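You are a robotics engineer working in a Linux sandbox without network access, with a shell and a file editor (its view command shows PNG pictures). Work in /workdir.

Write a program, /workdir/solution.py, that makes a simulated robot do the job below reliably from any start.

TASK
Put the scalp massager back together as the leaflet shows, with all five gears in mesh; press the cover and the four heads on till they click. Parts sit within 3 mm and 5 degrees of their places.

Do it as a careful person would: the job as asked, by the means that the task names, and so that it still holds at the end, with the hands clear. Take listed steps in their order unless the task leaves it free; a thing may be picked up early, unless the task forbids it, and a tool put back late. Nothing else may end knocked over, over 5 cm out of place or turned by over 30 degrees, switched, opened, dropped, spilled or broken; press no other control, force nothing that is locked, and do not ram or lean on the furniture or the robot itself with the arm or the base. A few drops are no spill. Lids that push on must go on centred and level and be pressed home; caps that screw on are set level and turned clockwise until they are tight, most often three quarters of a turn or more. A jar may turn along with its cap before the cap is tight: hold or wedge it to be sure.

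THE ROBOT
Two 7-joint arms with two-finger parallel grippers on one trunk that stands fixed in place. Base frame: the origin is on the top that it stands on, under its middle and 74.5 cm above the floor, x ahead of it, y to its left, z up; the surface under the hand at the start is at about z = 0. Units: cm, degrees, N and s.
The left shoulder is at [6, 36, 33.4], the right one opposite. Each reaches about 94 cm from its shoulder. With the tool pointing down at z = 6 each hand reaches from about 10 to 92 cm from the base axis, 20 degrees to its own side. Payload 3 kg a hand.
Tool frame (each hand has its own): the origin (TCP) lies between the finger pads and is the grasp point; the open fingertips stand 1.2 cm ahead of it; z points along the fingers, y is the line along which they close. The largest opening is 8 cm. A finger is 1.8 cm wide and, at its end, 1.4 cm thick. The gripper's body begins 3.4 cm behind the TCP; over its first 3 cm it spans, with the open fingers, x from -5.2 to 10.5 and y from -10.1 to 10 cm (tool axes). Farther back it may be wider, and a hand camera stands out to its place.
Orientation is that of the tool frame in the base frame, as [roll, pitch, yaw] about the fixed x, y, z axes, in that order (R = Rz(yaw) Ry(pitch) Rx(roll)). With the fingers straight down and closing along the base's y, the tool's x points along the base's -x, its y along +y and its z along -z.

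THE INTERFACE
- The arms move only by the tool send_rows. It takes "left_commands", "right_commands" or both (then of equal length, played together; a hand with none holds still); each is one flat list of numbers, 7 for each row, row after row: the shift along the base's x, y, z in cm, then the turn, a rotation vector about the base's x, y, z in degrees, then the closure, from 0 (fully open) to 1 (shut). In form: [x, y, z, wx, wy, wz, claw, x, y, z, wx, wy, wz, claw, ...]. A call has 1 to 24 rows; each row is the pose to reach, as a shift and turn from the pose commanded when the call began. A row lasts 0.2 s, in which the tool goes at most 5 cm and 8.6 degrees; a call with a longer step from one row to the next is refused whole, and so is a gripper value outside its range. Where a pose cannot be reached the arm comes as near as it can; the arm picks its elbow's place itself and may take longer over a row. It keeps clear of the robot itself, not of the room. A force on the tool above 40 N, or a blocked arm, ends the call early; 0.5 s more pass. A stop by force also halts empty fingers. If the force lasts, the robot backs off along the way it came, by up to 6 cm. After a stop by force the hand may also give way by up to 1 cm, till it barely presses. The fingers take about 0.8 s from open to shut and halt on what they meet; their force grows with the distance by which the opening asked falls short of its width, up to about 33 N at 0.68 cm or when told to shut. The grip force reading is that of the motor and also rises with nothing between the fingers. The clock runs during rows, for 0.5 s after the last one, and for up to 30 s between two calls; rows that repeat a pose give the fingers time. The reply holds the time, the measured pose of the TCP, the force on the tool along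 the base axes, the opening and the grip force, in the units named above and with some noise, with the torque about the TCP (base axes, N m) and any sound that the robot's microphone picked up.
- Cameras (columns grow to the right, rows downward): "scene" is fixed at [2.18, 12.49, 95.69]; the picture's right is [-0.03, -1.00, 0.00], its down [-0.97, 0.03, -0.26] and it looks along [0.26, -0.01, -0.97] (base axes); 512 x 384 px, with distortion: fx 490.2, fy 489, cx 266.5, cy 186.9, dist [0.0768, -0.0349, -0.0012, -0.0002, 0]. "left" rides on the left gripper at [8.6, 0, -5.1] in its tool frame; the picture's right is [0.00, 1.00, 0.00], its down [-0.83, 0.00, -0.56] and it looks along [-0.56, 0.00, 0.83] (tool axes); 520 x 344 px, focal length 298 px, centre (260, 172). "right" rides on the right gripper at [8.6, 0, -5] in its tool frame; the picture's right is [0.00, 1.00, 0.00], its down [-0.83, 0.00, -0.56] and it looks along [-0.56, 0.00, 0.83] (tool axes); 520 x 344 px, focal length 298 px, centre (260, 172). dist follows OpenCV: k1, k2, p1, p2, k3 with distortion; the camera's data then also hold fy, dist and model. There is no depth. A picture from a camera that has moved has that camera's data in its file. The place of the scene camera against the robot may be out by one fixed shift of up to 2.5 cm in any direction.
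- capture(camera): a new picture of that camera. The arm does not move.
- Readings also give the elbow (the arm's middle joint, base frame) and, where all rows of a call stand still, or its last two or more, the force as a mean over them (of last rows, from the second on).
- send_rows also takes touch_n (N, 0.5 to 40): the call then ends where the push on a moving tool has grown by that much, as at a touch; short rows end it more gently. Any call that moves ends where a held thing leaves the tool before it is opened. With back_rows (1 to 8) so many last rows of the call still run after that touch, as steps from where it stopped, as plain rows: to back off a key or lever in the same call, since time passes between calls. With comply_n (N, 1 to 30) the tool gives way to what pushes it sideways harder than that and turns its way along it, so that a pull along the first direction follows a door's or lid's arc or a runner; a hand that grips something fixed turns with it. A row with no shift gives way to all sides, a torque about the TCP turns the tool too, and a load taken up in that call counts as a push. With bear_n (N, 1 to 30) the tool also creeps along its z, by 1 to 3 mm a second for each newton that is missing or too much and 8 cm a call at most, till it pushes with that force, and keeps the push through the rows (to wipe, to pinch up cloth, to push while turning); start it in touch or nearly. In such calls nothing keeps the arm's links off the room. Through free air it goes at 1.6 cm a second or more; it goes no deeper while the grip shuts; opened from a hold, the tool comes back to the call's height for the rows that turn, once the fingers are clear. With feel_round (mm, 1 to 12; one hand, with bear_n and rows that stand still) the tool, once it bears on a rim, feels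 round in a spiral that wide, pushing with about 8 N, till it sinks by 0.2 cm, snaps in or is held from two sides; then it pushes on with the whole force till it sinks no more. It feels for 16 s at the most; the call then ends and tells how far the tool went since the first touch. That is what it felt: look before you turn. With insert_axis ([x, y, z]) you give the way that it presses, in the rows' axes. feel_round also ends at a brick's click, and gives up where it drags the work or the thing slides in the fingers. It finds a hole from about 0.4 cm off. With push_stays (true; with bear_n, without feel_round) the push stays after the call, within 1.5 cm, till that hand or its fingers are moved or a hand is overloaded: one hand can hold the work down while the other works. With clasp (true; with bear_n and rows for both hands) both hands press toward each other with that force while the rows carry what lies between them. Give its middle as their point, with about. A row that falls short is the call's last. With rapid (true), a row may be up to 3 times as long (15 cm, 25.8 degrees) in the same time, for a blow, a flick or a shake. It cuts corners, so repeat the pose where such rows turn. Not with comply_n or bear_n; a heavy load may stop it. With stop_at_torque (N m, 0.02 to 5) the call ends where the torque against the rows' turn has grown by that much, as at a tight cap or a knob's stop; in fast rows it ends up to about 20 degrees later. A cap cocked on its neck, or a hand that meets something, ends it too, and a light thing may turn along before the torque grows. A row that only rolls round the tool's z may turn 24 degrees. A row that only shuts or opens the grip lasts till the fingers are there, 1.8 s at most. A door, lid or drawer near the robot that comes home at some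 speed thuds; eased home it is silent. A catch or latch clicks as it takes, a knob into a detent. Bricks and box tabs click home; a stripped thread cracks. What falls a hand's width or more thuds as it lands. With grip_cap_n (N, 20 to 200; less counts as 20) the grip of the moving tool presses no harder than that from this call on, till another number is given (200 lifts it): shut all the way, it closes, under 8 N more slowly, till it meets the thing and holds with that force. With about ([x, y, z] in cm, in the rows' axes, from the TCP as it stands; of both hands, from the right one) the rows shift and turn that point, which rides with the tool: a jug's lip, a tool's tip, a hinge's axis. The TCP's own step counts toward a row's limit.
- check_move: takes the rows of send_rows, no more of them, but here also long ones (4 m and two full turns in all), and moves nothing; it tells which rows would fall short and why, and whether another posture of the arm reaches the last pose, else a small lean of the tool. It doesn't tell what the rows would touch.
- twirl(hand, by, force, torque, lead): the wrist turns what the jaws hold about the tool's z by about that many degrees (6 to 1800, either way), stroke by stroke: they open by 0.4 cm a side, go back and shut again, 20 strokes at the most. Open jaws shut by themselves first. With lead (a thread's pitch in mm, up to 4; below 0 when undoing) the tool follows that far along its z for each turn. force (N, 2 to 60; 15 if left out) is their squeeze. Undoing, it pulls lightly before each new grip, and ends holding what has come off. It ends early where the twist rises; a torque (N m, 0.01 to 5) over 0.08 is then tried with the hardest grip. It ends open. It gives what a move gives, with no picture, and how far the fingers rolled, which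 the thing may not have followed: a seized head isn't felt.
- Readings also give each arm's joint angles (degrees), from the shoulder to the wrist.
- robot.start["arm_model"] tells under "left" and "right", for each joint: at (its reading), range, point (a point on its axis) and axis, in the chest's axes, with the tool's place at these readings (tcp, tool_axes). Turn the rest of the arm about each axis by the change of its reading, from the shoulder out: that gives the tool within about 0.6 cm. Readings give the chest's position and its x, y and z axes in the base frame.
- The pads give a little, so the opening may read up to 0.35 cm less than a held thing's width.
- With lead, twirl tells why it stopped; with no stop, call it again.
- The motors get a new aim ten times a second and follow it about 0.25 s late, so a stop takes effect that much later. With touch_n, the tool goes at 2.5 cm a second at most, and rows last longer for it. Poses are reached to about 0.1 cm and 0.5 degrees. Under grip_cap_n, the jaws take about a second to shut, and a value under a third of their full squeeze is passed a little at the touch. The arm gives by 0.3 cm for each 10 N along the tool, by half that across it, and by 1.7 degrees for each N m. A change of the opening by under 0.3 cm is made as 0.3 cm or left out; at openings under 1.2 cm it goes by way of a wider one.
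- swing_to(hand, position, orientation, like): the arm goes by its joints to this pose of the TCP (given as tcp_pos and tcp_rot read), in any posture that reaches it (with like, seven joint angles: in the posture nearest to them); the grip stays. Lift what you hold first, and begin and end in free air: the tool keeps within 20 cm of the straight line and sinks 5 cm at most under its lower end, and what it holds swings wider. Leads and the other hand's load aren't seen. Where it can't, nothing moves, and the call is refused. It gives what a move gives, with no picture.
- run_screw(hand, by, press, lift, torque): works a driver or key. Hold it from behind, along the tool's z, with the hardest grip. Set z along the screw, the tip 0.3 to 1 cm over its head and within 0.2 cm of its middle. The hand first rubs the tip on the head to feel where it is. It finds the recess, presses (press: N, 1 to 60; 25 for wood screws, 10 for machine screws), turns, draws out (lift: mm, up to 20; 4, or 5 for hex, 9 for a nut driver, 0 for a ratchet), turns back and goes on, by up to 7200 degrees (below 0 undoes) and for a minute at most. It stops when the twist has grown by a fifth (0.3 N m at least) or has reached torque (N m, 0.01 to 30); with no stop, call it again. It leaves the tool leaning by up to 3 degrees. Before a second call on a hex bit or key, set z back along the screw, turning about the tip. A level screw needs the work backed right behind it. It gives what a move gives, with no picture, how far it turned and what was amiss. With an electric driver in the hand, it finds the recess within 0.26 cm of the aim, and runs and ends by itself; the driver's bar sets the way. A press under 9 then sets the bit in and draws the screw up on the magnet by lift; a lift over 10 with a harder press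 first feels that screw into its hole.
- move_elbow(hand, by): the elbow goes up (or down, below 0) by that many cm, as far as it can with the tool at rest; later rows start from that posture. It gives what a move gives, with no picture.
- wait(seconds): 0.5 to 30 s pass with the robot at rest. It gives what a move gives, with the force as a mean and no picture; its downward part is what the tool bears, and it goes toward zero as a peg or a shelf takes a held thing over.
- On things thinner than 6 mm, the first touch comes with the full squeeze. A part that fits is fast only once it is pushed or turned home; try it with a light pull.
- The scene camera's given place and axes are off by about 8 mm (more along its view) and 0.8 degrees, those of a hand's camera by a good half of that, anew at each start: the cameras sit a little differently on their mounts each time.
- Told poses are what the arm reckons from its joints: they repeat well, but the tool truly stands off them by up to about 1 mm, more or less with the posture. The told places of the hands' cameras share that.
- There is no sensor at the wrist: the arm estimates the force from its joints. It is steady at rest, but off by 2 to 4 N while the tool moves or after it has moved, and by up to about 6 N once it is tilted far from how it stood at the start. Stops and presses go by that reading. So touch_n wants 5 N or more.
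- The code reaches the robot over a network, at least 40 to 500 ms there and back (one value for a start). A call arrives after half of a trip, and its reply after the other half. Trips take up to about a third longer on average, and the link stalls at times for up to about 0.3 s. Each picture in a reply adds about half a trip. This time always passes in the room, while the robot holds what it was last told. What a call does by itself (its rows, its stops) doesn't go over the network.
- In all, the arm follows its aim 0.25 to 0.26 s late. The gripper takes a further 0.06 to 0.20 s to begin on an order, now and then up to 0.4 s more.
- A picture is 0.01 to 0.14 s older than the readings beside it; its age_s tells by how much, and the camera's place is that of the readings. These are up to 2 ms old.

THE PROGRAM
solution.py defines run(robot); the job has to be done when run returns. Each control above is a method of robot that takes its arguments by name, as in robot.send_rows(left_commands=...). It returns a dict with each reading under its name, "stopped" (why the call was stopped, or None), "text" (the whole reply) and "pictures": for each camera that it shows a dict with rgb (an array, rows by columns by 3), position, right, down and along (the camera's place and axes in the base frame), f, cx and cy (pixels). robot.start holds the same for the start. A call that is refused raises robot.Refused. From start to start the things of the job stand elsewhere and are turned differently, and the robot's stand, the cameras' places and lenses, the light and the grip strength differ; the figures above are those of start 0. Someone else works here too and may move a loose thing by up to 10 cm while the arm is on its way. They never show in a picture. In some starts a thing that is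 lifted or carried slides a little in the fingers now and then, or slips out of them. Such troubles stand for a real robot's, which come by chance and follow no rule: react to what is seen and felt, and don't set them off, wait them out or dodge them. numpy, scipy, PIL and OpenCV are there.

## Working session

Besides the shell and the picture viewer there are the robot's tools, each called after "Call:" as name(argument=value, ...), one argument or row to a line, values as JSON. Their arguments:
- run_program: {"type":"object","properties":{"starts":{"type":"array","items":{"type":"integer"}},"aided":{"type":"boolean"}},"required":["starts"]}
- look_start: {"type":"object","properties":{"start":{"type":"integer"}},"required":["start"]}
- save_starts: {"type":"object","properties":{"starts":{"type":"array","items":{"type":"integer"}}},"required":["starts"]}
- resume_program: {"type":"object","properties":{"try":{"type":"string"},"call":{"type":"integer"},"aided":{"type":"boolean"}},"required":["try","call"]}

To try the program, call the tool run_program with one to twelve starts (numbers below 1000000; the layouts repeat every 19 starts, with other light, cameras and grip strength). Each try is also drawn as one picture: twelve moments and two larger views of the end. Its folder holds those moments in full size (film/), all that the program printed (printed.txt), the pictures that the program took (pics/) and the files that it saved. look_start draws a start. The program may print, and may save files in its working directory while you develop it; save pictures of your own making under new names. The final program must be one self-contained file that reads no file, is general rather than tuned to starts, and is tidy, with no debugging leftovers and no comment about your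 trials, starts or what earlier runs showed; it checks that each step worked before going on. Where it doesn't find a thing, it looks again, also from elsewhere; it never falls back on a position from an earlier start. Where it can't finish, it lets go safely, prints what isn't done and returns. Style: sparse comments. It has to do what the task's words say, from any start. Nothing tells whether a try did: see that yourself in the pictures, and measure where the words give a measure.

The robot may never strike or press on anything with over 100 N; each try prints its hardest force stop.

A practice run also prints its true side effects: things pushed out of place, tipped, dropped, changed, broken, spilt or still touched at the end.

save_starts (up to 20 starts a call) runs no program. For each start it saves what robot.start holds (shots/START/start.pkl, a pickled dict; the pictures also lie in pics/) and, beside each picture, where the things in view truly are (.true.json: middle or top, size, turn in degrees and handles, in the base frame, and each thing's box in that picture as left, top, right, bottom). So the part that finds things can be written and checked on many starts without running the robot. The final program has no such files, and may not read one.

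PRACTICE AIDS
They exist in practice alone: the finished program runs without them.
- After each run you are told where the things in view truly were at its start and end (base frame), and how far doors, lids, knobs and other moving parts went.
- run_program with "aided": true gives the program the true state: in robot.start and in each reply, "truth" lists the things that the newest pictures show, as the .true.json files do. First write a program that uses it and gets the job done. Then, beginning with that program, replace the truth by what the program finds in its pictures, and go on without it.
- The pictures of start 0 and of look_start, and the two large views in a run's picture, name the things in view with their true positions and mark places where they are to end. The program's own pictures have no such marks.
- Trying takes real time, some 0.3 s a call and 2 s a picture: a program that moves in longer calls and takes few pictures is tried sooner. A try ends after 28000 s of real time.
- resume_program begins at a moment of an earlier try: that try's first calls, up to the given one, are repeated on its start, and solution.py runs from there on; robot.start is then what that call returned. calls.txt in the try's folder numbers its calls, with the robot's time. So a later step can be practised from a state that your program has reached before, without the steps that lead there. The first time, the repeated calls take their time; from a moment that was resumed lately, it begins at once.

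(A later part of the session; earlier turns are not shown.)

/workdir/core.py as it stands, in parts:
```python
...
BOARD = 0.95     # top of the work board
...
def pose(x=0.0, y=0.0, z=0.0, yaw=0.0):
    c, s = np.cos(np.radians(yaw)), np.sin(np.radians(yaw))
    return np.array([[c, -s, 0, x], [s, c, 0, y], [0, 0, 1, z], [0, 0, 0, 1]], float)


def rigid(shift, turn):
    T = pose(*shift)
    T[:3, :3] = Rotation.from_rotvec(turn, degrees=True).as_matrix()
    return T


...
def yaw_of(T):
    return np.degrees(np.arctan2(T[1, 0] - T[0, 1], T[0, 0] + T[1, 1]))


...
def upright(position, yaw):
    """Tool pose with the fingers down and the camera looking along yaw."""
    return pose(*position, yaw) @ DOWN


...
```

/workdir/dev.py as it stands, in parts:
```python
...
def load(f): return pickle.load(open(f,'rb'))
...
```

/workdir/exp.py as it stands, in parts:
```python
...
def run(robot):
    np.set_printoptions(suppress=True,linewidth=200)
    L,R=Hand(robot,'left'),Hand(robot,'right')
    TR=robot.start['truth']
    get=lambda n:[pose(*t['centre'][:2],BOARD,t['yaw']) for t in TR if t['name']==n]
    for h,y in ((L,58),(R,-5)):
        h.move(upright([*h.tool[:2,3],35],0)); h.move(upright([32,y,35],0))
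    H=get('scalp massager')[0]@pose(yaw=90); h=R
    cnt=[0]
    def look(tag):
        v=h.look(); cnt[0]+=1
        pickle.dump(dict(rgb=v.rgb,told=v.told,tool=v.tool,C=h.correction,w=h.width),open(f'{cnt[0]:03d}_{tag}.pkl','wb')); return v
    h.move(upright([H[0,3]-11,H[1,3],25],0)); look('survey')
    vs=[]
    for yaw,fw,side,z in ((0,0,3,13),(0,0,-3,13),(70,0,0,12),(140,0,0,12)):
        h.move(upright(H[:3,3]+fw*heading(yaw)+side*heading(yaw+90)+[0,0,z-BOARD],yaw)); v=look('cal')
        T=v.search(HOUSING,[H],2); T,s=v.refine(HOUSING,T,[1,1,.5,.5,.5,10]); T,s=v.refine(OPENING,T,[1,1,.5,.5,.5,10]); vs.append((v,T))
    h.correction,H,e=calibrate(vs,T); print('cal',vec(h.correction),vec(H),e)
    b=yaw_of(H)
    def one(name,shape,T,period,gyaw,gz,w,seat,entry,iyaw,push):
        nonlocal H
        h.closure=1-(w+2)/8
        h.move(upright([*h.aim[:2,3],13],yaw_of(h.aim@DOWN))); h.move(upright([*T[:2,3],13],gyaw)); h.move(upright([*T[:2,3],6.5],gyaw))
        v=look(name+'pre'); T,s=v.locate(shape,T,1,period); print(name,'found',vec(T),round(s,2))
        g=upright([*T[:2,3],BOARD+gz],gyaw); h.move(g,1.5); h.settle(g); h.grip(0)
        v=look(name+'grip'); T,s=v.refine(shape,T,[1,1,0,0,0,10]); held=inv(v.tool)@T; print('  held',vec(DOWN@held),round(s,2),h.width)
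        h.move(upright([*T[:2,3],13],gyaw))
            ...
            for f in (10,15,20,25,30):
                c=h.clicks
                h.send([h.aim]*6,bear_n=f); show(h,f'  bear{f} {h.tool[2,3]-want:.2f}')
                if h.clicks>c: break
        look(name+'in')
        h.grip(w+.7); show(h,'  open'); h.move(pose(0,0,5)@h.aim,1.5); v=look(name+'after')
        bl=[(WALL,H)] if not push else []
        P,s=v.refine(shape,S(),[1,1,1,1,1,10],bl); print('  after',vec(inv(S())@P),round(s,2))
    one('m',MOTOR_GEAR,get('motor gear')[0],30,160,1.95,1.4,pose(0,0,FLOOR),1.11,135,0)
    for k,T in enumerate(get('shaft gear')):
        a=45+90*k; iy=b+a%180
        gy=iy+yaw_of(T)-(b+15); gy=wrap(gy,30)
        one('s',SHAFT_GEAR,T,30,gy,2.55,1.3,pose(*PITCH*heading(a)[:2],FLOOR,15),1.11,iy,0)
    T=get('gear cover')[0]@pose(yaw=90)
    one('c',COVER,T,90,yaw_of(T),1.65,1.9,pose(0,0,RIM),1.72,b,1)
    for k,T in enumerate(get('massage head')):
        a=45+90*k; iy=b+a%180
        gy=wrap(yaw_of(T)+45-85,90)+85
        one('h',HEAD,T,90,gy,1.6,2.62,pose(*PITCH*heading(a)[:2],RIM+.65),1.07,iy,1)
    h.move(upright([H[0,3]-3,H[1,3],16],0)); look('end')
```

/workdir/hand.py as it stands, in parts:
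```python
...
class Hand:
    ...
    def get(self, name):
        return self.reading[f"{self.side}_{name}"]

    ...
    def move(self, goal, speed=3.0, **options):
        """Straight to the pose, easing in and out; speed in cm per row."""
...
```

Call:
run_program(
  starts=[0],
  aided=true,
)

```text
start 0: the program ran to its end; ended at 584 s after 330 calls; force stops 4, the hardest at 40 N; side effects: none; picture: runs/010_start0/film.png
truly, at the start (base frame, cm): scalp massager middle [28.7, 15.2, 3.6], turned -86.0 degrees; motor gear middle [22.0, 26.3, 1.7], turned -79.0 degrees; shaft gear middle [29.9, 27.8, 2.7], turned -86.0 degrees; shaft gear middle [29.4, 35.3, 2.7], turned -75.0 degrees; shaft gear middle [37.4, 28.3, 2.7], turned -64.0 degrees; shaft gear middle [36.8, 35.8, 2.7], turned -53.0 degrees; gear cover middle [40.3, 0.0, 1.8], turned -82.0 degrees; massage head middle [22.6, 2.3, 2.3], turned -86.0 degrees; massage head middle [23.1, -4.7, 2.3], turned -66.0 degrees; massage head middle [29.6, 2.8, 2.3], turned -46.0 degrees; massage head middle [30.0, -4.2, 2.3], turned -26.0 degrees; leaflet middle [57.5, 17.2, 14.2], turned -86.0 degrees; work board middle [41.2, 16.1, 0.5], turned -86.0 degrees
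truly, at the end (base frame, cm): scalp massager middle [28.9, 15.8, 3.6], turned -85.0 degrees; gear cover middle [28.9, 15.8, 7.2], turned -85.0 degrees; massage head middle [31.0, 18.3, 8.4], turned -106.0 degrees; massage head middle [26.4, 17.9, 8.4], turned 4.0 degrees; massage head middle [26.8, 13.3, 8.4], turned -84.0 degrees; massage head middle [31.4, 13.7, 8.4], turned 5.0 degrees; work board middle [41.2, 16.1, 0.5], turned -86.0 degrees; leaflet middle [57.5, 17.2, 14.2], turned -86.0 degrees
ld [   0.022    0.008   -1.635   -1.19     0.382 -135.156] 0.64 H [28.922 15.571  0.95   0.    -0.     4.842] 0.67 err [-0.028  0.041  1.292]
  down 0.89 [26.8  13.1   9.38] F [0.2, -0.6, 1.7] w 2.52 ['stops so far: 3, the hardest at 40 N', 'stopped in row 7 (right hand): the force on the tool changed by as much as was asked; the ']
  bear10 0.57 [26.8  13.12  9.06] F [-0.2, -4.7, 9.6] w 2.52 ['stops so far: 3, the hardest at 40 N']
  bear15 0.10 [26.78 13.13  8.59] F [-0.8, -7.5, 15.1] w 2.52 ['heard: snap', 'stops so far: 3, the hardest at 40 N']
  bear20 0.06 [26.79 13.15  8.55] F [-1.1, -6.0, 19.2] w 2.52 ['stops so far: 3, the hardest at 40 N']
  bear25 -0.12 [26.82 13.22  8.37] F [0.3, -6.8, 23.6] w 2.52 ['stops so far: 3, the hardest at 40 N']
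  bear30 -0.18 [26.84 13.25  8.31] F [-0.4, -5.7, 28.9] w 2.52 ['stops so far: 3, the hardest at 40 N']
  open [26.88 13.22  8.36] F [1.4, -0.1, -0.8] w 3.31 ['stops so far: 3, the hardest at 40 N']
  after [ 0.036  0.173 -0.007 -0.78   1.016  0.022] 0.67
h found [ 30.155  -4.257   0.95   -0.     -0.    -26.463] 0.63
  held [  -0.034    0.014   -1.621    0.615   -0.067 -134.824] 0.54 2.52
  yaw 1.144994456584186
  hov held [  -0.023    0.02    -1.659   -0.963    0.865 -134.801] 0.67 H [28.963 15.701  0.95   0.    -0.     4.251] 0.66 err [-0.041  0.006  3.506]
  hov held [  -0.025    0.021   -1.645   -0.58     0.736 -134.719] 0.63 H [28.953 15.7    0.95   0.    -0.     4.024] 0.68 err [ 0.005 -0.015  1.294]
  hov held [  -0.02     0.023   -1.646   -0.517    0.765 -134.785] 0.63 H [28.961 15.705  0.95   0.    -0.     4.06 ] 0.68 err [ 0.002 -0.019  1.292]
  down 0.61 [31.46 13.6   9.11] F [1.4, 0.3, -2.0] w 2.52 ['stops so far: 4, the hardest at 40 N', 'stopped in row 9 (right hand): the force on the tool changed by as much as was asked; the ']
  bear10 0.48 [31.44 13.63  8.98] F [1.9, -4.1, 10.6] w 2.52 ['stops so far: 4, the hardest at 40 N']
  bear15 0.08 [31.44 13.64  8.58] F [1.1, -5.8, 15.6] w 2.52 ['heard: snap', 'stops so far: 4, the hardest at 40 N']
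  bear20 0.05 [31.45 13.67  8.55] F [0.3, -7.8, 20.8] w 2.52 ['stops so far: 4, the hardest at 40 N']
  bear25 -0.11 [31.45 13.74  8.39] F [0.5, -6.7, 23.9] w 2.52 ['stops so far: 4, the hardest at 40 N']
  bear30 -0.19 [31.46 13.75  8.31] F [-0.9, -8.9, 31.2] w 2.52 ['stops so far: 4, the hardest at 40 N']
  open [31.47 13.77  8.34] F [2.0, -0.1, -0.8] w 3.31 ['stops so far: 4, the hardest at 40 N']
  after [ 0.052  0.058  0.099 -0.065 -0.203 -3.346] 0.44
```

```bash
cd /workdir; cat runs/010_start0/printed.txt | cut -c1-220; ls runs/010_start0
```

```text
cal [ 0.336 -0.385  0.06   0.218 -0.061  0.181] [28.805 15.24   0.95   0.     0.     3.773] 0.14326548292331476
m found [ 22.063  26.291   0.95    0.     -0.    -79.309] 0.46
  held [  0.043   0.033  -1.915  -0.005  -0.071 121.556] 0.38 1.3
  yaw -12.768053861244738
  hov held [  0.024   0.017  -1.888   0.451   0.35  121.134] 0.55 H [28.818 15.257  0.95   0.     0.     3.704] 0.96 err [-0.051 -0.038  3.664]
  hov held [ -0.005   0.022  -1.867  -0.292  -0.14  121.091] 0.34 H [28.814 15.237  0.95   0.    -0.     3.75 ] 0.93 err [ 0.003 -0.047  1.375]
  hov held [ -0.024   0.018  -1.86   -0.467  -0.313 121.065] 0.35 H [28.811 15.244  0.95   0.    -0.     3.751] 0.93 err [ 0.059 -0.077  1.413]
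  down 0.06 [28.87 15.21  6.45] F [1.2, -0.7, -0.7] w 1.3 ['stopped in row 12 (right hand): the force on the tool changed by as much as was asked; the']
  open [28.87 15.19  6.46] F [1.2, -0.5, -1.0] w 2.09 []
  after [-0.014  0.093 -0.022 -0.005 -0.049 -0.341] 0.46
s found [ 29.898  27.852   0.95    0.      0.    -86.355] 0.49
  held [  0.051   0.009  -2.562   0.011  -0.068 -90.93 ] 0.44 1.18
  yaw 0.996345089545656
  hov held [ -0.005   0.02   -2.537  -0.209   0.57  -90.48 ] 0.48 H [28.799 15.24   0.95   0.    -0.     3.762] 0.97 err [ 0.005 -0.031  3.656]
  hov held [ -0.006   0.022  -2.532  -0.051   0.37  -90.518] 0.48 H [28.796 15.229  0.95   0.    -0.     3.763] 0.97 err [-0.042  0.039  1.392]
  hov held [ -0.017   0.027  -2.527  -0.098   0.593 -90.356] 0.48 H [28.811 15.23   0.95   0.    -0.     3.766] 0.97 err [-0.059 -0.066  1.377]
  down 0.02 [30.9  17.66  7.06] F [1.0, -0.1, -1.2] w 1.18 ['stopped in row 12 (right hand): the force on the tool changed by as much as was asked; the']
  open [30.89 17.65  7.09] F [1.0, 0.2, -1.7] w 1.97 []
  after [ 0.035  0.067 -0.002 -0.111  0.326  0.675] 0.49
s found [ 29.408  35.344   0.95    0.      0.    -75.32 ] 0.52
  held [ -0.076   0.005  -2.548  -0.243  -0.077 -60.098] 0.45 1.18
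  yaw -0.13793459286915777
  hov held [ -0.12    0.003  -2.547  -0.562   0.469 -60.169] 0.49 H [28.8   15.241  0.95   0.    -0.     3.804] 0.96 err [ 0.117 -0.086  3.615]
  hov held [ -0.117   0.009  -2.545  -0.439   0.536 -60.101] 0.52 H [28.798 15.228  0.95   0.    -0.     3.791] 0.93 err [ 0.022 -0.068  1.336]
  hov held [ -0.111   0.011  -2.545  -0.297   0.476 -60.036] 0.52 H [28.802 15.221  0.95   0.    -0.     3.791] 0.93 err [0.023 0.032 1.328]
  down 0.97 [26.31 17.45  8.  ] F [1.6, -0.8, 0.0] w 1.18 ['stopped in row 5 (right hand): the force on the tool changed by as much as was asked; the ']
  open [26.34 17.47  8.01] F [1.7, -0.8, -0.4] w 1.97 []
  after [-0.017  0.058 -0.019 -0.106 -0.083 -0.345] 0.44
s found [ 37.391  28.373   0.95    0.     -0.    -64.282] 0.52
  held [ -0.038   0.007  -2.492  -0.104  -0.123 -60.006] 0.5 1.18
  yaw 0.10233015523758837
  hov held [  0.037   0.011  -2.542   0.121  -0.398 -59.814] 0.15 H [28.812 15.232  0.95   0.    -0.     3.787] 0.92 err [-0.005 -0.005  3.582]
  hov held [  0.008   0.011  -2.539  -0.091  -0.11  -58.751] 0.15 H [28.828 15.236  0.95   0.    -0.     3.747] 0.96 err [ 0.031 -0.047  1.33 ]
  hov held [  0.025   0.012  -2.546   0.066  -0.244 -59.117] 0.16 H [28.796 15.213  0.95   0.    -0.     3.763] 0.96 err [0.063 0.045 1.297]
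  down 1.01 [26.67 12.84  7.98] F [1.4, -0.6, -1.1] w 1.18 ['stopped in row 5 (right hand): the force on the tool changed by as much as was asked; the ']
  open [26.7  12.9   8.02] F [1.5, 0.0, -1.2] w 1.97 []
  after [ 0.062  0.062 -0.023  0.017 -0.164 -0.042] 0.52
s found [ 36.887  35.833   0.95    0.      0.    -53.279] 0.48
  held [ -0.057   0.018  -2.499  -0.093   0.349 -60.742] 0.42 1.18
  yaw 0.39191303131821087
  hov held [ -0.122   0.01   -2.475  -0.416   0.588 -60.636] 0.4 H [28.806 15.245  0.95   0.    -0.     3.801] 0.9 err [ 0.121 -0.054  3.609]
  hov held [ -0.1     0.007  -2.483  -0.467   0.378 -60.654] 0.43 H [28.828 15.249  0.95   0.    -0.     3.773] 0.95 err [-0.013 -0.03   1.39 ]
  hov held [ -0.087   0.007  -2.492  -0.496   0.535 -60.65 ] 0.4 H [28.805 15.239  0.95   0.    -0.     3.812] 0.94 err [ 0.081 -0.033  1.38 ]
  down 0.05 [31.26 13.13  7.03] F [0.0, 0.1, 0.0] w 1.18 ['stopped in row 12 (right hand): the force on the tool changed by as much as was asked; the']
  open [31.28 13.15  7.06] F [0.1, 0.2, -0.5] w 1.97 []
  after [-0.013  0.107 -0.055  0.141 -0.095 -0.637] 0.49
c found [40.338 -0.002  0.95   0.    -0.     7.795] 0.86
  held [ 0.036  0.018 -1.608 -0.14   0.052 -0.221] 0.8 1.75
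  yaw 0.29393201785307355
  hov held [ 0.029  0.023 -1.605 -0.226  0.027 -0.214] 0.7 H [28.799 15.251  0.95   0.    -0.     3.801] 0.96 err [4.038 0.3   4.229]
  hov held [ 0.034  0.026 -1.602 -0.117 -0.138 -0.114] 0.75 H [28.787 15.237  0.95   0.    -0.     3.782] 0.9 err [0.013 0.038 1.94 ]
  hov held [ 0.034  0.026 -1.601 -0.115 -0.134 -0.115] 0.75 H [28.783 15.23   0.95   0.    -0.     3.765] 0.91 err [0.007 0.031 2.021]
  down 0.20 [28.74 15.24  8.04] F [1.0, -0.8, -0.5] w 1.75 ['stopped in row 15 (right hand): the force on the tool changed by as much as was asked; the']
  bear10 0.18 [28.75 15.28  8.02] F [-0.8, -5.4, 11.4] w 1.75 []
  bear15 0.19 [28.76 15.3   8.03] F [-1.2, -6.5, 14.1] w 1.75 []
  bear20 0.17 [28.77 15.31  8.01] F [-1.6, -6.4, 20.4] w 1.75 []
  bear25 0.07 [28.76 15.31  7.91] F [-1.9, -10.5, 23.8] w 1.75 ['heard: snap']
  bear30 0.06 [28.77 15.35  7.9 ] F [-2.4, -10.4, 30.2] w 1.75 []
  open [28.74 15.39  7.89] F [2.0, 0.6, -1.1] w 2.57 []
  after [-0.     0.157  0.093  0.041 -0.003  0.323] 0.73
h found [ 22.624   2.254   0.95   -0.     -0.    -86.339] 0.62
  held [   0.016    0.011   -1.577    0.43    -0.145 -135.184] 0.47 2.52
  yaw 0.3214569897794206
  hov held [   0.016    0.021   -1.615   -0.815    0.875 -135.071] 0.67 H [28.802 15.387  0.95   0.    -0.     4.246] 0.76 err [-0.023 -0.21   3.54 ]
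  hov held [  -0.044    0.022   -1.582    0.194    0.76  -133.45 ] 0.39 H [28.794 15.382  0.95   0.    -0.     4.154] 0.61 err [0.001 0.003 1.314]
  hov held [  -0.043    0.018   -1.584    0.175    0.823 -133.5  ] 0.41 H [28.773 15.4    0.95   0.    -0.     4.089] 0.66 err [0.035 0.025 1.362]
  down 0.65 [30.95 17.87  9.11] F [2.3, 0.1, -1.7] w 2.5 ['stops so far: 1, the hardest at 40 N', 'stopped in row 8 (right hand): the force on the tool changed by as much as was asked; the ']
  bear10 0.54 [30.97 17.94  9.  ] F [0.9, -4.7, 8.1] w 2.5 ['stops so far: 1, the hardest at 40 N']
  bear15 0.12 [30.99 17.99  8.58] F [1.0, -7.8, 15.6] w 2.5 ['heard: snap', 'stops so far: 1, the hardest at 40 N']
  bear20 0.10 [31.   17.99  8.56] F [0.3, -7.8, 19.7] w 2.5 ['stops so far: 1, the hardest at 40 N']
  bear25 -0.08 [31.02 18.05  8.38] F [0.5, -8.7, 22.7] w 2.5 ['stops so far: 1, the hardest at 40 N']
  bear30 -0.15 [31.04 18.07  8.31] F [-1.0, -9.1, 30.1] w 2.5 ['stops so far: 1, the hardest at 40 N']
  open [31.06 18.08  8.36] F [1.8, -1.1, -2.9] w 3.29 ['stops so far: 1, the hardest at 40 N']
  after [ 0.091  0.122 -0.113  0.208  0.036 -2.19 ] 0.23
h found [ 23.131  -4.732   0.95   -0.     -0.    -66.547] 0.63
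  held [  -0.019    0.004   -1.574    0.077   -0.176 -135.256] 0.54 2.52
  yaw 0.6301027673533497
  hov held [  -0.018    0.01    -1.613   -1.359    0.612 -134.841] 0.69 H [28.875 15.48   0.95   0.    -0.     4.678] 0.5 err [-0.027  0.002  3.504]
  hov held [  -0.051    0.015   -1.555   -0.192    0.206 -134.994] 0.61 H [28.941 15.457  0.95   0.    -0.     4.464] 0.51 err [-0.079  0.021  1.383]
  hov held [  -0.013    0.005   -1.616   -1.357    0.449 -135.103] 0.65 H [28.934 15.463  0.95   0.    -0.     4.516] 0.51 err [-0.032 -0.041  1.351]
  down 0.63 [26.44 17.63  9.09] F [0.3, -1.2, 0.2] w 2.52 ['stops so far: 2, the hardest at 40 N', 'stopped in row 9 (right hand): the force on the tool changed by as much as was asked; the ']
  bear10 0.55 [26.42 17.64  9.01] F [0.0, -4.5, 10.7] w 2.52 ['stops so far: 2, the hardest at 40 N']
  bear15 0.09 [26.46 17.63  8.55] F [1.3, -0.7, 9.9] w 2.52 ['heard: snap', 'stops so far: 2, the hardest at 40 N']
  bear20 0.07 [26.46 17.66  8.53] F [0.3, -4.4, 20.3] w 2.52 ['stops so far: 2, the hardest at 40 N']
  bear25 0.05 [26.48 17.69  8.51] F [0.2, -5.6, 24.6] w 2.52 ['stops so far: 2, the hardest at 40 N']
  bear30 -0.15 [26.48 17.71  8.31] F [-0.3, -4.8, 28.9] w 2.52 ['stops so far: 2, the hardest at 40 N']
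  open [26.5  17.72  8.34] F [0.9, 0.1, 0.1] w 3.31 ['stops so far: 2, the hardest at 40 N']
  after [ 0.015  0.156 -0.019 -1.126 -0.982 -1.218] 0.7
h found [ 29.632   2.713   0.95   -0.     -0.    -46.719] 0.62
  held [   0.04    -0.      -1.604    0.251   -0.412 -135.274] 0.54 2.52
  yaw 1.000570834547375
  hov held [   0.026    0.005   -1.637   -1.164    0.298 -135.113] 0.65 H [28.935 15.555  0.95   0.    -0.     5.491] 0.64 err [-0.087 -0.023  3.536]
  hov held [   0.02     0.006   -1.636   -1.231    0.372 -135.33 ] 0.64 H [28.926 15.561  0.95   0.    -0.     4.921] 0.69 err [-0.018 -0.06   1.27 ]
  hov held [   0.022    0.008   -1.635   -1.19     0.382 -135.156] 0.64 H [28.922 15.571  0.95   0.    -0.     4.842] 0.67 err [-0.028  0.041  1.292]
  down 0.89 [26.8  13.1   9.38] F [0.2, -0.6, 1.7] w 2.52 ['stops so far: 3, the hardest at 40 N', 'stopped in row 7 (right hand): the force on the tool changed by as much as was asked; the ']
  bear10 0.57 [26.8  13.12  9.06] F [-0.2, -4.7, 9.6] w 2.52 ['stops so far: 3, the hardest at 40 N']
  bear15 0.10 [26.78 13.13  8.59] F [-0.8, -7.5, 15.1] w 2.52 ['heard: snap', 'stops so far: 3, the hardest at 40 N']
  bear20 0.06 [26.79 13.15  8.55] F [-1.1, -6.0, 19.2] w 2.52 ['stops so far: 3, the hardest at 40 N']
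  bear25 -0.12 [26.82 13.22  8.37] F [0.3, -6.8, 23.6] w 2.52 ['stops so far: 3, the hardest at 40 N']
  bear30 -0.18 [26.84 13.25  8.31] F [-0.4, -5.7, 28.9] w 2.52 ['stops so far: 3, the hardest at 40 N']
  open [26.88 13.22  8.36] F [1.4, -0.1, -0.8] w 3.31 ['stops so far: 3, the hardest at 40 N']
  after [ 0.036  0.173 -0.007 -0.78   1.016  0.022] 0.67
h found [ 30.155  -4.257   0.95   -0.     -0.    -26.463] 0.63
  held [  -0.034    0.014   -1.621    0.615   -0.067 -134.824] 0.54 2.52
  yaw 1.144994456584186
  hov held [  -0.023    0.02    -1.659   -0.963    0.865 -134.801] 0.67 H [28.963 15.701  0.95   0.    -0.     4.251] 0.66 err [-0.041  0.006  3.506]
  hov held [  -0.025    0.021   -1.645   -0.58     0.736 -134.719] 0.63 H [28.953 15.7    0.95   0.    -0.     4.024] 0.68 err [ 0.005 -0.015  1.294]
  hov held [  -0.02     0.023   -1.646   -0.517    0.765 -134.785] 0.63 H [28.961 15.705  0.95   0.    -0.     4.06 ] 0.68 err [ 0.002 -0.019  1.292]
  down 0.61 [31.46 13.6   9.11] F [1.4, 0.3, -2.0] w 2.52 ['stops so far: 4, the hardest at 40 N', 'stopped in row 9 (right hand): the force on the tool changed by as much as was asked; the ']
  bear10 0.48 [31.44 13.63  8.98] F [1.9, -4.1, 10.6] w 2.52 ['stops so far: 4, the hardest at 40 N']
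  bear15 0.08 [31.44 13.64  8.58] F [1.1, -5.8, 15.6] w 2.52 ['heard: snap', 'stops so far: 4, the hardest at 40 N']
  bear20 0.05 [31.45 13.67  8.55] F [0.3, -7.8, 20.8] w 2.52 ['stops so far: 4, the hardest at 40 N']
  bear25 -0.11 [31.45 13.74  8.39] F [0.5, -6.7, 23.9] w 2.52 ['stops so far: 4, the hardest at 40 N']
  bear30 -0.19 [31.46 13.75  8.31] F [-0.9, -8.9, 31.2] w 2.52 ['stops so far: 4, the hardest at 40 N']
  open [31.47 13.77  8.34] F [2.0, -0.1, -0.8] w 3.31 ['stops so far: 4, the hardest at 40 N']
  after [ 0.052  0.058  0.099 -0.065 -0.203 -3.346] 0.44
001_survey.pkl
002_cal.pkl
003_cal.pkl
004_cal.pkl
005_cal.pkl
006_mpre.pkl
007_mgrip.pkl
008_mhov.pkl
009_mhov.pkl
010_mhov.pkl
011_min.pkl
012_mafter.pkl
013_spre.pkl
014_sgrip.pkl
015_shov.pkl
016_shov.pkl
017_shov.pkl
018_sin.pkl
019_safter.pkl
020_spre.pkl
021_sgrip.pkl
022_shov.pkl
023_shov.pkl
024_shov.pkl
025_sin.pkl
026_safter.pkl
027_spre.pkl
028_sgrip.pkl
029_shov.pkl
030_shov.pkl
031_shov.pkl
032_sin.pkl
033_safter.pkl
034_spre.pkl
035_sgrip.pkl
036_shov.pkl
037_shov.pkl
038_shov.pkl
039_sin.pkl
040_safter.pkl
041_cpre.pkl
042_cgrip.pkl
043_chov.pkl
044_chov.pkl
045_chov.pkl
046_cin.pkl
047_cafter.pkl
048_hpre.pkl
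049_hgrip.pkl
050_hhov.pkl
051_hhov.pkl
052_hhov.pkl
053_hin.pkl
054_hafter.pkl
055_hpre.pkl
056_hgrip.pkl
057_hhov.pkl
058_hhov.pkl
059_hhov.pkl
060_hin.pkl
061_hafter.pkl
062_hpre.pkl
063_hgrip.pkl
064_hhov.pkl
065_hhov.pkl
066_hhov.pkl
067_hin.pkl
068_hafter.pkl
069_hpre.pkl
070_hgrip.pkl
071_hhov.pkl
072_hhov.pkl
073_hhov.pkl
074_hin.pkl
075_hafter.pkl
076_end.pkl
calls.txt
film
film.png
pics
printed.txt
solution.py
```

View /workdir/runs/010_start0/film.png

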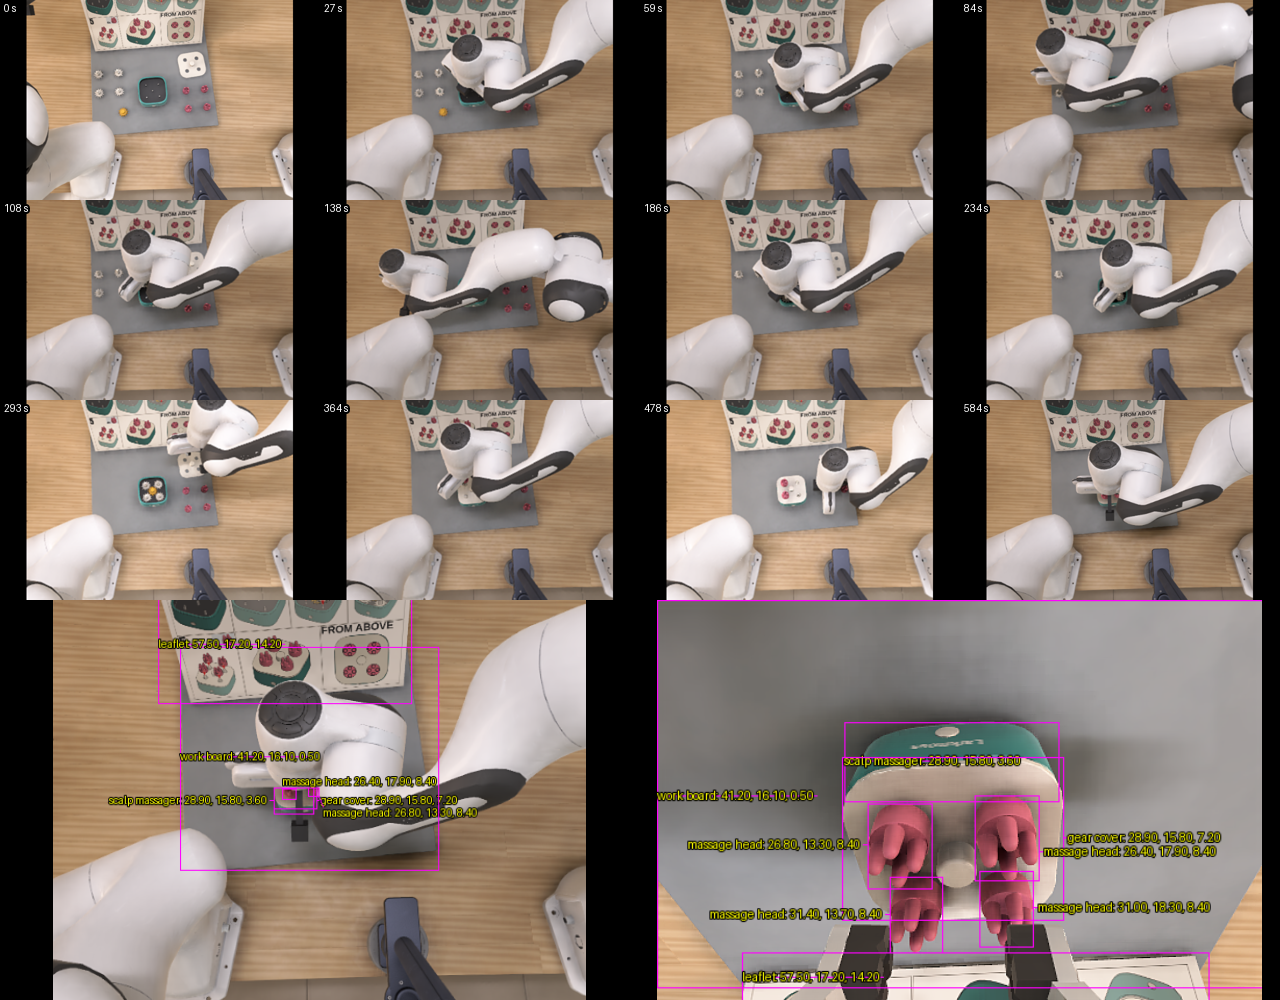

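```bash
cd /workdir; cat > sh1.py <<'EOF'
import sys,glob,pickle,cv2,numpy as np
d=sys.argv[1]; ids=sys.argv[3:]; cols=int(sys.argv[2]); ims=[]
for i in ids:
    f=glob.glob(f'{d}/{int(i):03d}_*.pkl')[0]; r=pickle.load(open(f,'rb')); im=r['rgb'][::-1,::-1]
    im=cv2.resize(np.ascontiguousarray(im[0:260,110:410]),None,fx=1.4,fy=1.4,interpolation=cv2.INTER_CUBIC)
    cv2.putText(im,f.split('/')[-1],(3,14),0,.5,(255,255,0),1); ims.append(im)
while len(ims)%cols: ims.append(ims[0]*0)
cv2.imwrite('pics/v1.png',np.vstack([np.hstack(ims[i:i+cols]) for i in range(0,len(ims),cols)])[...,::-1])
EOF
python3 sh1.py runs/010_start0 4 49 50 51 52 53 54 57 58 59 60 61 47; grep -n -v -E "send_rows$|capture$" runs/010_start0/calls.txt | head; sed -n 175,215p runs/010_start0/calls.txt
```

```text
175 306.1 s send_rows
176 308.9 s send_rows
177 310.9 s send_rows
178 312.4 s send_rows
179 313.0 s capture
180 315.6 s send_rows
181 317.1 s send_rows
182 317.6 s capture
183 319.6 s send_rows
184 321.1 s send_rows
185 321.5 s capture
186 325.9 s send_rows
187 328.1 s send_rows
188 330.3 s send_rows
189 332.6 s send_rows
190 334.8 s send_rows
191 337.1 s send_rows
192 337.7 s capture
193 340.7 s send_rows
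194 342.9 s send_rows
195 343.5 s capture
196 345.6 s send_rows
197 348.2 s send_rows
198 350.2 s send_rows
199 350.8 s capture
200 353.2 s send_rows
201 354.7 s send_rows
202 356.1 s send_rows
203 358.1 s send_rows
204 358.7 s capture
205 361.2 s send_rows
206 363.9 s send_rows
207 365.6 s send_rows
208 367.0 s send_rows
209 368.5 s send_rows
210 369.9 s send_rows
211 370.6 s capture
212 372.7 s send_rows
213 374.1 s send_rows
214 375.7 s send_rows
215 377.1 s send_rows
```

View /workdir/pics/v1.png

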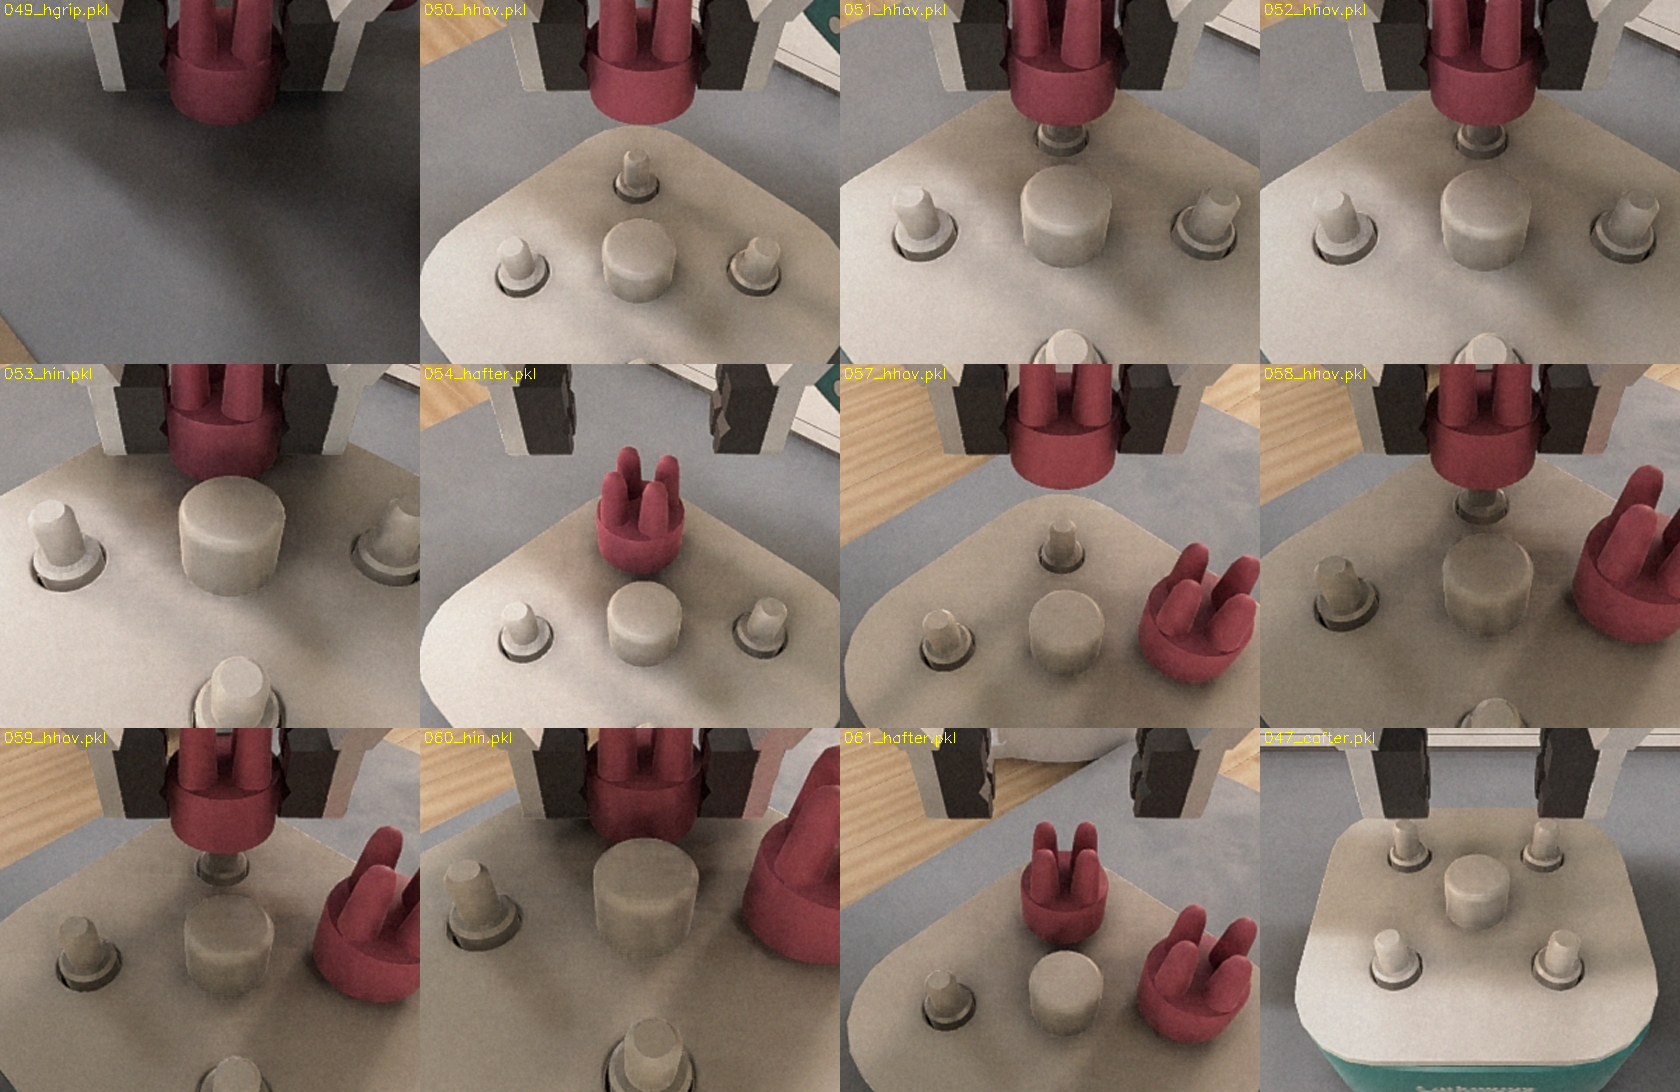

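```bash
cd /workdir; python3 - <<'EOF'
s=open('exp.py').read()
a=s.index("    for h,y in ((L,58)"); b=s.index("    H=get('scalp")
s=s[:a]+s[b:]
a=s.index("    h.move(upright([H[0,3]-11"); b=s.index("    b=yaw_of(H)")
s=s[:a]+"    h.correction=rigid([0.336,-0.385,0.06],[0.218,-0.061,0.181]); H=pose(28.8,15.39,BOARD,4.1); look('x')\n"+s[b:]
a=s.index("    one('m',"); b=s.index("    for k,T in enumerate(get('massage head'))")
s=s[:a]+s[b:]
s=s.replace("get('massage head')):","[pose(22.6,2.3,BOARD,-86)]):").replace("H=get('scalp massager')[0]@pose(yaw=90); ","")
s=s.replace("    L,R=Hand","""    old=robot.send_rows
    def sr(**k):
        r=old(**k); print('   >',r['clock'],r['right_tcp_pos'],r['right_contact_force'],r['right_gripper_width'],r['stopped'],[l for l in r['text'].split('\\n') if not l.startswith(('left','right','chest','clock'))],[q for q in r if not q.startswith(('left','right','chest','clock'))]); return r
    robot.send_rows=sr
    robot.start['pictures']={**robot.capture(camera='left')['pictures'],**robot.capture(camera='right')['pictures']}
    L,R=Hand""")
open('exp3.py','w').write(s)
EOF
cat core.py hand.py exp3.py > solution.py
```

```text
(no output)
```

Call:
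resume_program(
  try="010_start0",
  call=194,
  aided=true,
)

```text
start 0: the program ran to its end; ended at 411 s after 40 calls; force stops 0; side effects: none; picture: runs/011_start0/film.png
truly, at the start (base frame, cm): scalp massager middle [28.7, 15.2, 3.6], turned -86.0 degrees; motor gear middle [22.0, 26.3, 1.7], turned -79.0 degrees; shaft gear middle [29.9, 27.8, 2.7], turned -86.0 degrees; shaft gear middle [29.4, 35.3, 2.7], turned -75.0 degrees; shaft gear middle [37.4, 28.3, 2.7], turned -64.0 degrees; shaft gear middle [36.8, 35.8, 2.7], turned -53.0 degrees; gear cover middle [40.3, 0.0, 1.8], turned -82.0 degrees; massage head middle [22.6, 2.3, 2.3], turned -86.0 degrees; massage head middle [23.1, -4.7, 2.3], turned -66.0 degrees; massage head middle [29.6, 2.8, 2.3], turned -46.0 degrees; massage head middle [30.0, -4.2, 2.3], turned -26.0 degrees; leaflet middle [57.5, 17.2, 14.2], turned -86.0 degrees; work board middle [41.2, 16.1, 0.5], turned -86.0 degrees
truly, at the end (base frame, cm): scalp massager middle [28.8, 15.5, 3.6], turned -86.0 degrees; shaft gear middle [26.3, 17.6, 6.3], turned 79.0 degrees; shaft gear middle [26.7, 13.0, 6.3], turned -11.0 degrees; shaft gear middle [31.2, 13.4, 6.3], turned 79.0 degrees; gear cover middle [28.8, 15.5, 7.2], turned -86.0 degrees; massage head middle [30.9, 18.0, 8.4], turned -71.0 degrees; massage head middle [29.6, 2.8, 2.3], turned -46.0 degrees; massage head middle [30.0, -4.2, 2.3], turned -26.0 degrees; work board middle [41.2, 16.1, 0.5], turned -86.0 degrees; leaflet middle [57.5, 17.2, 14.2], turned -86.0 degrees
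19] 0.68 err [-0.071 -0.037  1.316]
   > 380.3 [30.96, 17.87, 9.79] [0.8, -0.3, -1.4] 2.5 None [] ['stopped', 'text', 'truth', 'pictures']
   > 381.8 [30.84, 17.88, 9.89] [0.8, -1.2, -2.4] 2.5 None [] ['stopped', 'text', 'truth', 'pictures']
   > 383.3 [30.82, 17.8, 9.88] [0.7, -1.2, -2.6] 2.5 None [] ['stopped', 'text', 'truth', 'pictures']
   > 384.9 [30.8, 17.8, 9.74] [0.9, -0.1, -1.8] 2.5 None [] ['stopped', 'text', 'truth', 'pictures']
  hov held [  -0.032    0.016   -1.585   -1.559    0.318 -138.348] 0.46 H [28.783 15.379  0.95   0.     0.     4.093] 0.63 err [-0.095 -0.099  1.281]
   > 388.7 [30.87, 17.91, 9.08] [0.5, -0.2, -2.9] 2.5 stopped in row 9 (right hand): the force on the tool changed by as much as was asked; the commanded pose now lies on the row's line, as far along as the tool got ["stopped in row 9 (right hand): the force on the tool changed by as much as was asked; the commanded pose now lies on the row's line, as far along as the tool got"] ['stopped', 'text', 'stopped in row 9 (right hand)', 'truth', 'pictures']
  down 0.61 [30.91 17.86  9.09] F [0.5, -0.2, -2.9] w 2.5 ['stopped in row 9 (right hand): the force on the tool changed by as much as was asked; the ']
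   > 390.9 [30.9, 17.89, 8.58] [-0.8, -1.6, 10.8] 2.5 None ['heard: snap'] ['stopped', 'text', 'heard', 'truth', 'pictures']
  bear10 0.11 [30.94 17.84  8.59] F [-0.8, -1.6, 10.8] w 2.5 ['heard: snap']
   > 393.1 [30.9, 17.92, 8.57] [0.6, -3.2, 15.3] 2.5 None [] ['stopped', 'text', 'truth', 'pictures']
  bear15 0.10 [30.94 17.87  8.58] F [0.6, -3.2, 15.3] w 2.5 []
   > 395.4 [30.92, 17.98, 8.55] [0.2, -4.3, 19.6] 2.5 None [] ['stopped', 'text', 'truth', 'pictures']
  bear20 0.08 [30.96 17.93  8.56] F [0.2, -4.3, 19.6] w 2.5 []
   > 397.6 [30.95, 18.0, 8.37] [-0.1, -3.7, 22.8] 2.5 None [] ['stopped', 'text', 'truth', 'pictures']
  bear25 -0.10 [30.99 17.95  8.38] F [-0.1, -3.7, 22.8] w 2.5 []
   > 400.0 [30.99, 18.05, 8.3] [-0.8, -6.3, 28.7] 2.5 None [] ['stopped', 'text', 'truth', 'pictures']
  bear30 -0.17 [31.03 18.    8.31] F [-0.8, -6.3, 28.7] w 2.5 []
   > 403.7 [30.99, 18.05, 8.35] [1.6, -0.6, -1.1] 3.29 None [] ['stopped', 'text', 'truth', 'pictures']
  open [30.99 18.01  8.34] F [1.6, -0.6, -1.1] w 3.29 []
   > 405.9 [30.84, 17.83, 11.93] [1.3, -0.5, -0.6] 3.29 None [] ['stopped', 'text', 'truth', 'pictures']
  after [ 0.13   0.174 -0.046 -0.243  0.617 13.218] 0.65
   > 409.6 [25.65, 15.2, 14.61] [1.8, -0.9, -1.9] 3.29 None [] ['stopped', 'text', 'truth', 'pictures']
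```

```bash
cd /workdir; cut -c1-170 runs/011_start0/printed.txt | head -40
```

```text
   > 347.2 [28.7, 15.28, 12.98] [0.1, -1.8, -2.0] 4.66 None [] ['stopped', 'text', 'truth', 'pictures']
   > 349.9 [22.63, 2.29, 13.01] [1.8, 0.0, -1.9] 4.66 None [] ['stopped', 'text', 'truth', 'pictures']
   > 351.9 [22.62, 2.34, 6.5] [0.4, -1.8, -1.6] 4.66 None [] ['stopped', 'text', 'truth', 'pictures']
h found [ 22.659   2.273   0.95   -0.     -0.    -86.132] 0.64
   > 355.0 [22.65, 2.33, 2.54] [1.1, 0.4, -0.7] 4.66 None [] ['stopped', 'text', 'truth', 'pictures']
   > 356.6 [22.66, 2.33, 2.55] [1.1, 0.4, -0.8] 4.66 None [] ['stopped', 'text', 'truth', 'pictures']
   > 358.1 [22.58, 2.34, 2.56] [0.8, 0.1, -0.7] 4.66 None [] ['stopped', 'text', 'truth', 'pictures']
   > 359.5 [22.58, 2.34, 2.56] [0.9, 0.1, -0.6] 4.66 None [] ['stopped', 'text', 'truth', 'pictures']
   > 361.6 [22.58, 2.34, 2.55] [0.7, 0.2, -0.6] 2.52 None [] ['stopped', 'text', 'truth', 'pictures']
  held [   0.058   -0.004   -1.597   -0.56     0.259 -135.257] 0.51 2.52
   > 364.8 [22.67, 2.43, 13.02] [1.7, 0.0, -1.8] 2.52 None [] ['stopped', 'text', 'truth', 'pictures']
  yaw 0.461369176256369
   > 367.5 [30.92, 17.92, 13.01] [1.5, -1.1, -0.3] 2.52 None [] ['stopped', 'text', 'truth', 'pictures']
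   > 369.1 [30.93, 17.92, 12.03] [0.9, -1.2, -1.6] 2.52 None [] ['stopped', 'text', 'truth', 'pictures']
   > 370.6 [30.88, 17.82, 12.06] [1.4, -1.5, -1.1] 2.52 None [] ['stopped', 'text', 'truth', 'pictures']
   > 372.0 [30.88, 17.82, 12.06] [1.4, -1.6, -1.1] 2.52 None [] ['stopped', 'text', 'truth', 'pictures']
   > 373.5 [30.8, 17.93, 12.04] [1.4, -2.3, -1.0] 2.52 None [] ['stopped', 'text', 'truth', 'pictures']
  hov held [   0.003    0.002   -1.6     -2.04     0.956 -134.934] 0.71 H [28.807 15.413  0.95   0.    -0.     4.223] 0.74 err [-0.08   0.012  3.557]
   > 376.2 [30.95, 17.88, 9.81] [0.9, -0.4, -2.7] 2.5 None [] ['stopped', 'text', 'truth', 'pictures']
   > 377.6 [30.84, 17.86, 9.82] [1.0, -0.1, -2.6] 2.5 None [] ['stopped', 'text', 'truth', 'pictures']
  hov held [  -0.026    0.012   -1.589   -1.576    0.401 -136.928] 0.48 H [28.796 15.389  0.95   0.     0.     4.119] 0.68 err [-0.071 -0.037  1.316]
   > 380.3 [30.96, 17.87, 9.79] [0.8, -0.3, -1.4] 2.5 None [] ['stopped', 'text', 'truth', 'pictures']
   > 381.8 [30.84, 17.88, 9.89] [0.8, -1.2, -2.4] 2.5 None [] ['stopped', 'text', 'truth', 'pictures']
   > 383.3 [30.82, 17.8, 9.88] [0.7, -1.2, -2.6] 2.5 None [] ['stopped', 'text', 'truth', 'pictures']
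   > 384.9 [30.8, 17.8, 9.74] [0.9, -0.1, -1.8] 2.5 None [] ['stopped', 'text', 'truth', 'pictures']
  hov held [  -0.032    0.016   -1.585   -1.559    0.318 -138.348] 0.46 H [28.783 15.379  0.95   0.     0.     4.093] 0.63 err [-0.095 -0.099  1.281]
   > 388.7 [30.87, 17.91, 9.08] [0.5, -0.2, -2.9] 2.5 stopped in row 9 (right hand): the force on the tool changed by as much as was asked; the commanded pose now lies on
  down 0.61 [30.91 17.86  9.09] F [0.5, -0.2, -2.9] w 2.5 ['stopped in row 9 (right hand): the force on the tool changed by as much as was asked; the ']
   > 390.9 [30.9, 17.89, 8.58] [-0.8, -1.6, 10.8] 2.5 None ['heard: snap'] ['stopped', 'text', 'heard', 'truth', 'pictures']
  bear10 0.11 [30.94 17.84  8.59] F [-0.8, -1.6, 10.8] w 2.5 ['heard: snap']
   > 393.1 [30.9, 17.92, 8.57] [0.6, -3.2, 15.3] 2.5 None [] ['stopped', 'text', 'truth', 'pictures']
  bear15 0.10 [30.94 17.87  8.58] F [0.6, -3.2, 15.3] w 2.5 []
   > 395.4 [30.92, 17.98, 8.55] [0.2, -4.3, 19.6] 2.5 None [] ['stopped', 'text', 'truth', 'pictures']
  bear20 0.08 [30.96 17.93  8.56] F [0.2, -4.3, 19.6] w 2.5 []
   > 397.6 [30.95, 18.0, 8.37] [-0.1, -3.7, 22.8] 2.5 None [] ['stopped', 'text', 'truth', 'pictures']
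  bear25 -0.10 [30.99 17.95  8.38] F [-0.1, -3.7, 22.8] w 2.5 []
   > 400.0 [30.99, 18.05, 8.3] [-0.8, -6.3, 28.7] 2.5 None [] ['stopped', 'text', 'truth', 'pictures']
  bear30 -0.17 [31.03 18.    8.31] F [-0.8, -6.3, 28.7] w 2.5 []
   > 403.7 [30.99, 18.05, 8.35] [1.6, -0.6, -1.1] 3.29 None [] ['stopped', 'text', 'truth', 'pictures']
  open [30.99 18.01  8.34] F [1.6, -0.6, -1.1] w 3.29 []
```

```bash
cd /workdir; sed -n 211,232p runs/010_start0/calls.txt | tr '\n' ';'; cat > solution.py <<'EOF'
def run(robot):
    print(robot.start['text'])
EOF
```

```text
211 370.6 s capture;212 372.7 s send_rows;213 374.1 s send_rows;214 375.7 s send_rows;215 377.1 s send_rows;216 377.8 s capture;217 379.8 s send_rows;218 381.3 s send_rows;219 382.8 s send_rows;220 384.2 s send_rows;221 384.9 s capture;222 388.0 s send_rows;223 390.4 s send_rows;224 392.7 s send_rows;225 395.0 s send_rows;226 397.3 s send_rows;227 399.6 s send_rows;228 400.1 s capture;229 403.2 s send_rows;230 405.5 s send_rows;231 406.1 s capture;232 408.1 s send_rows;
```

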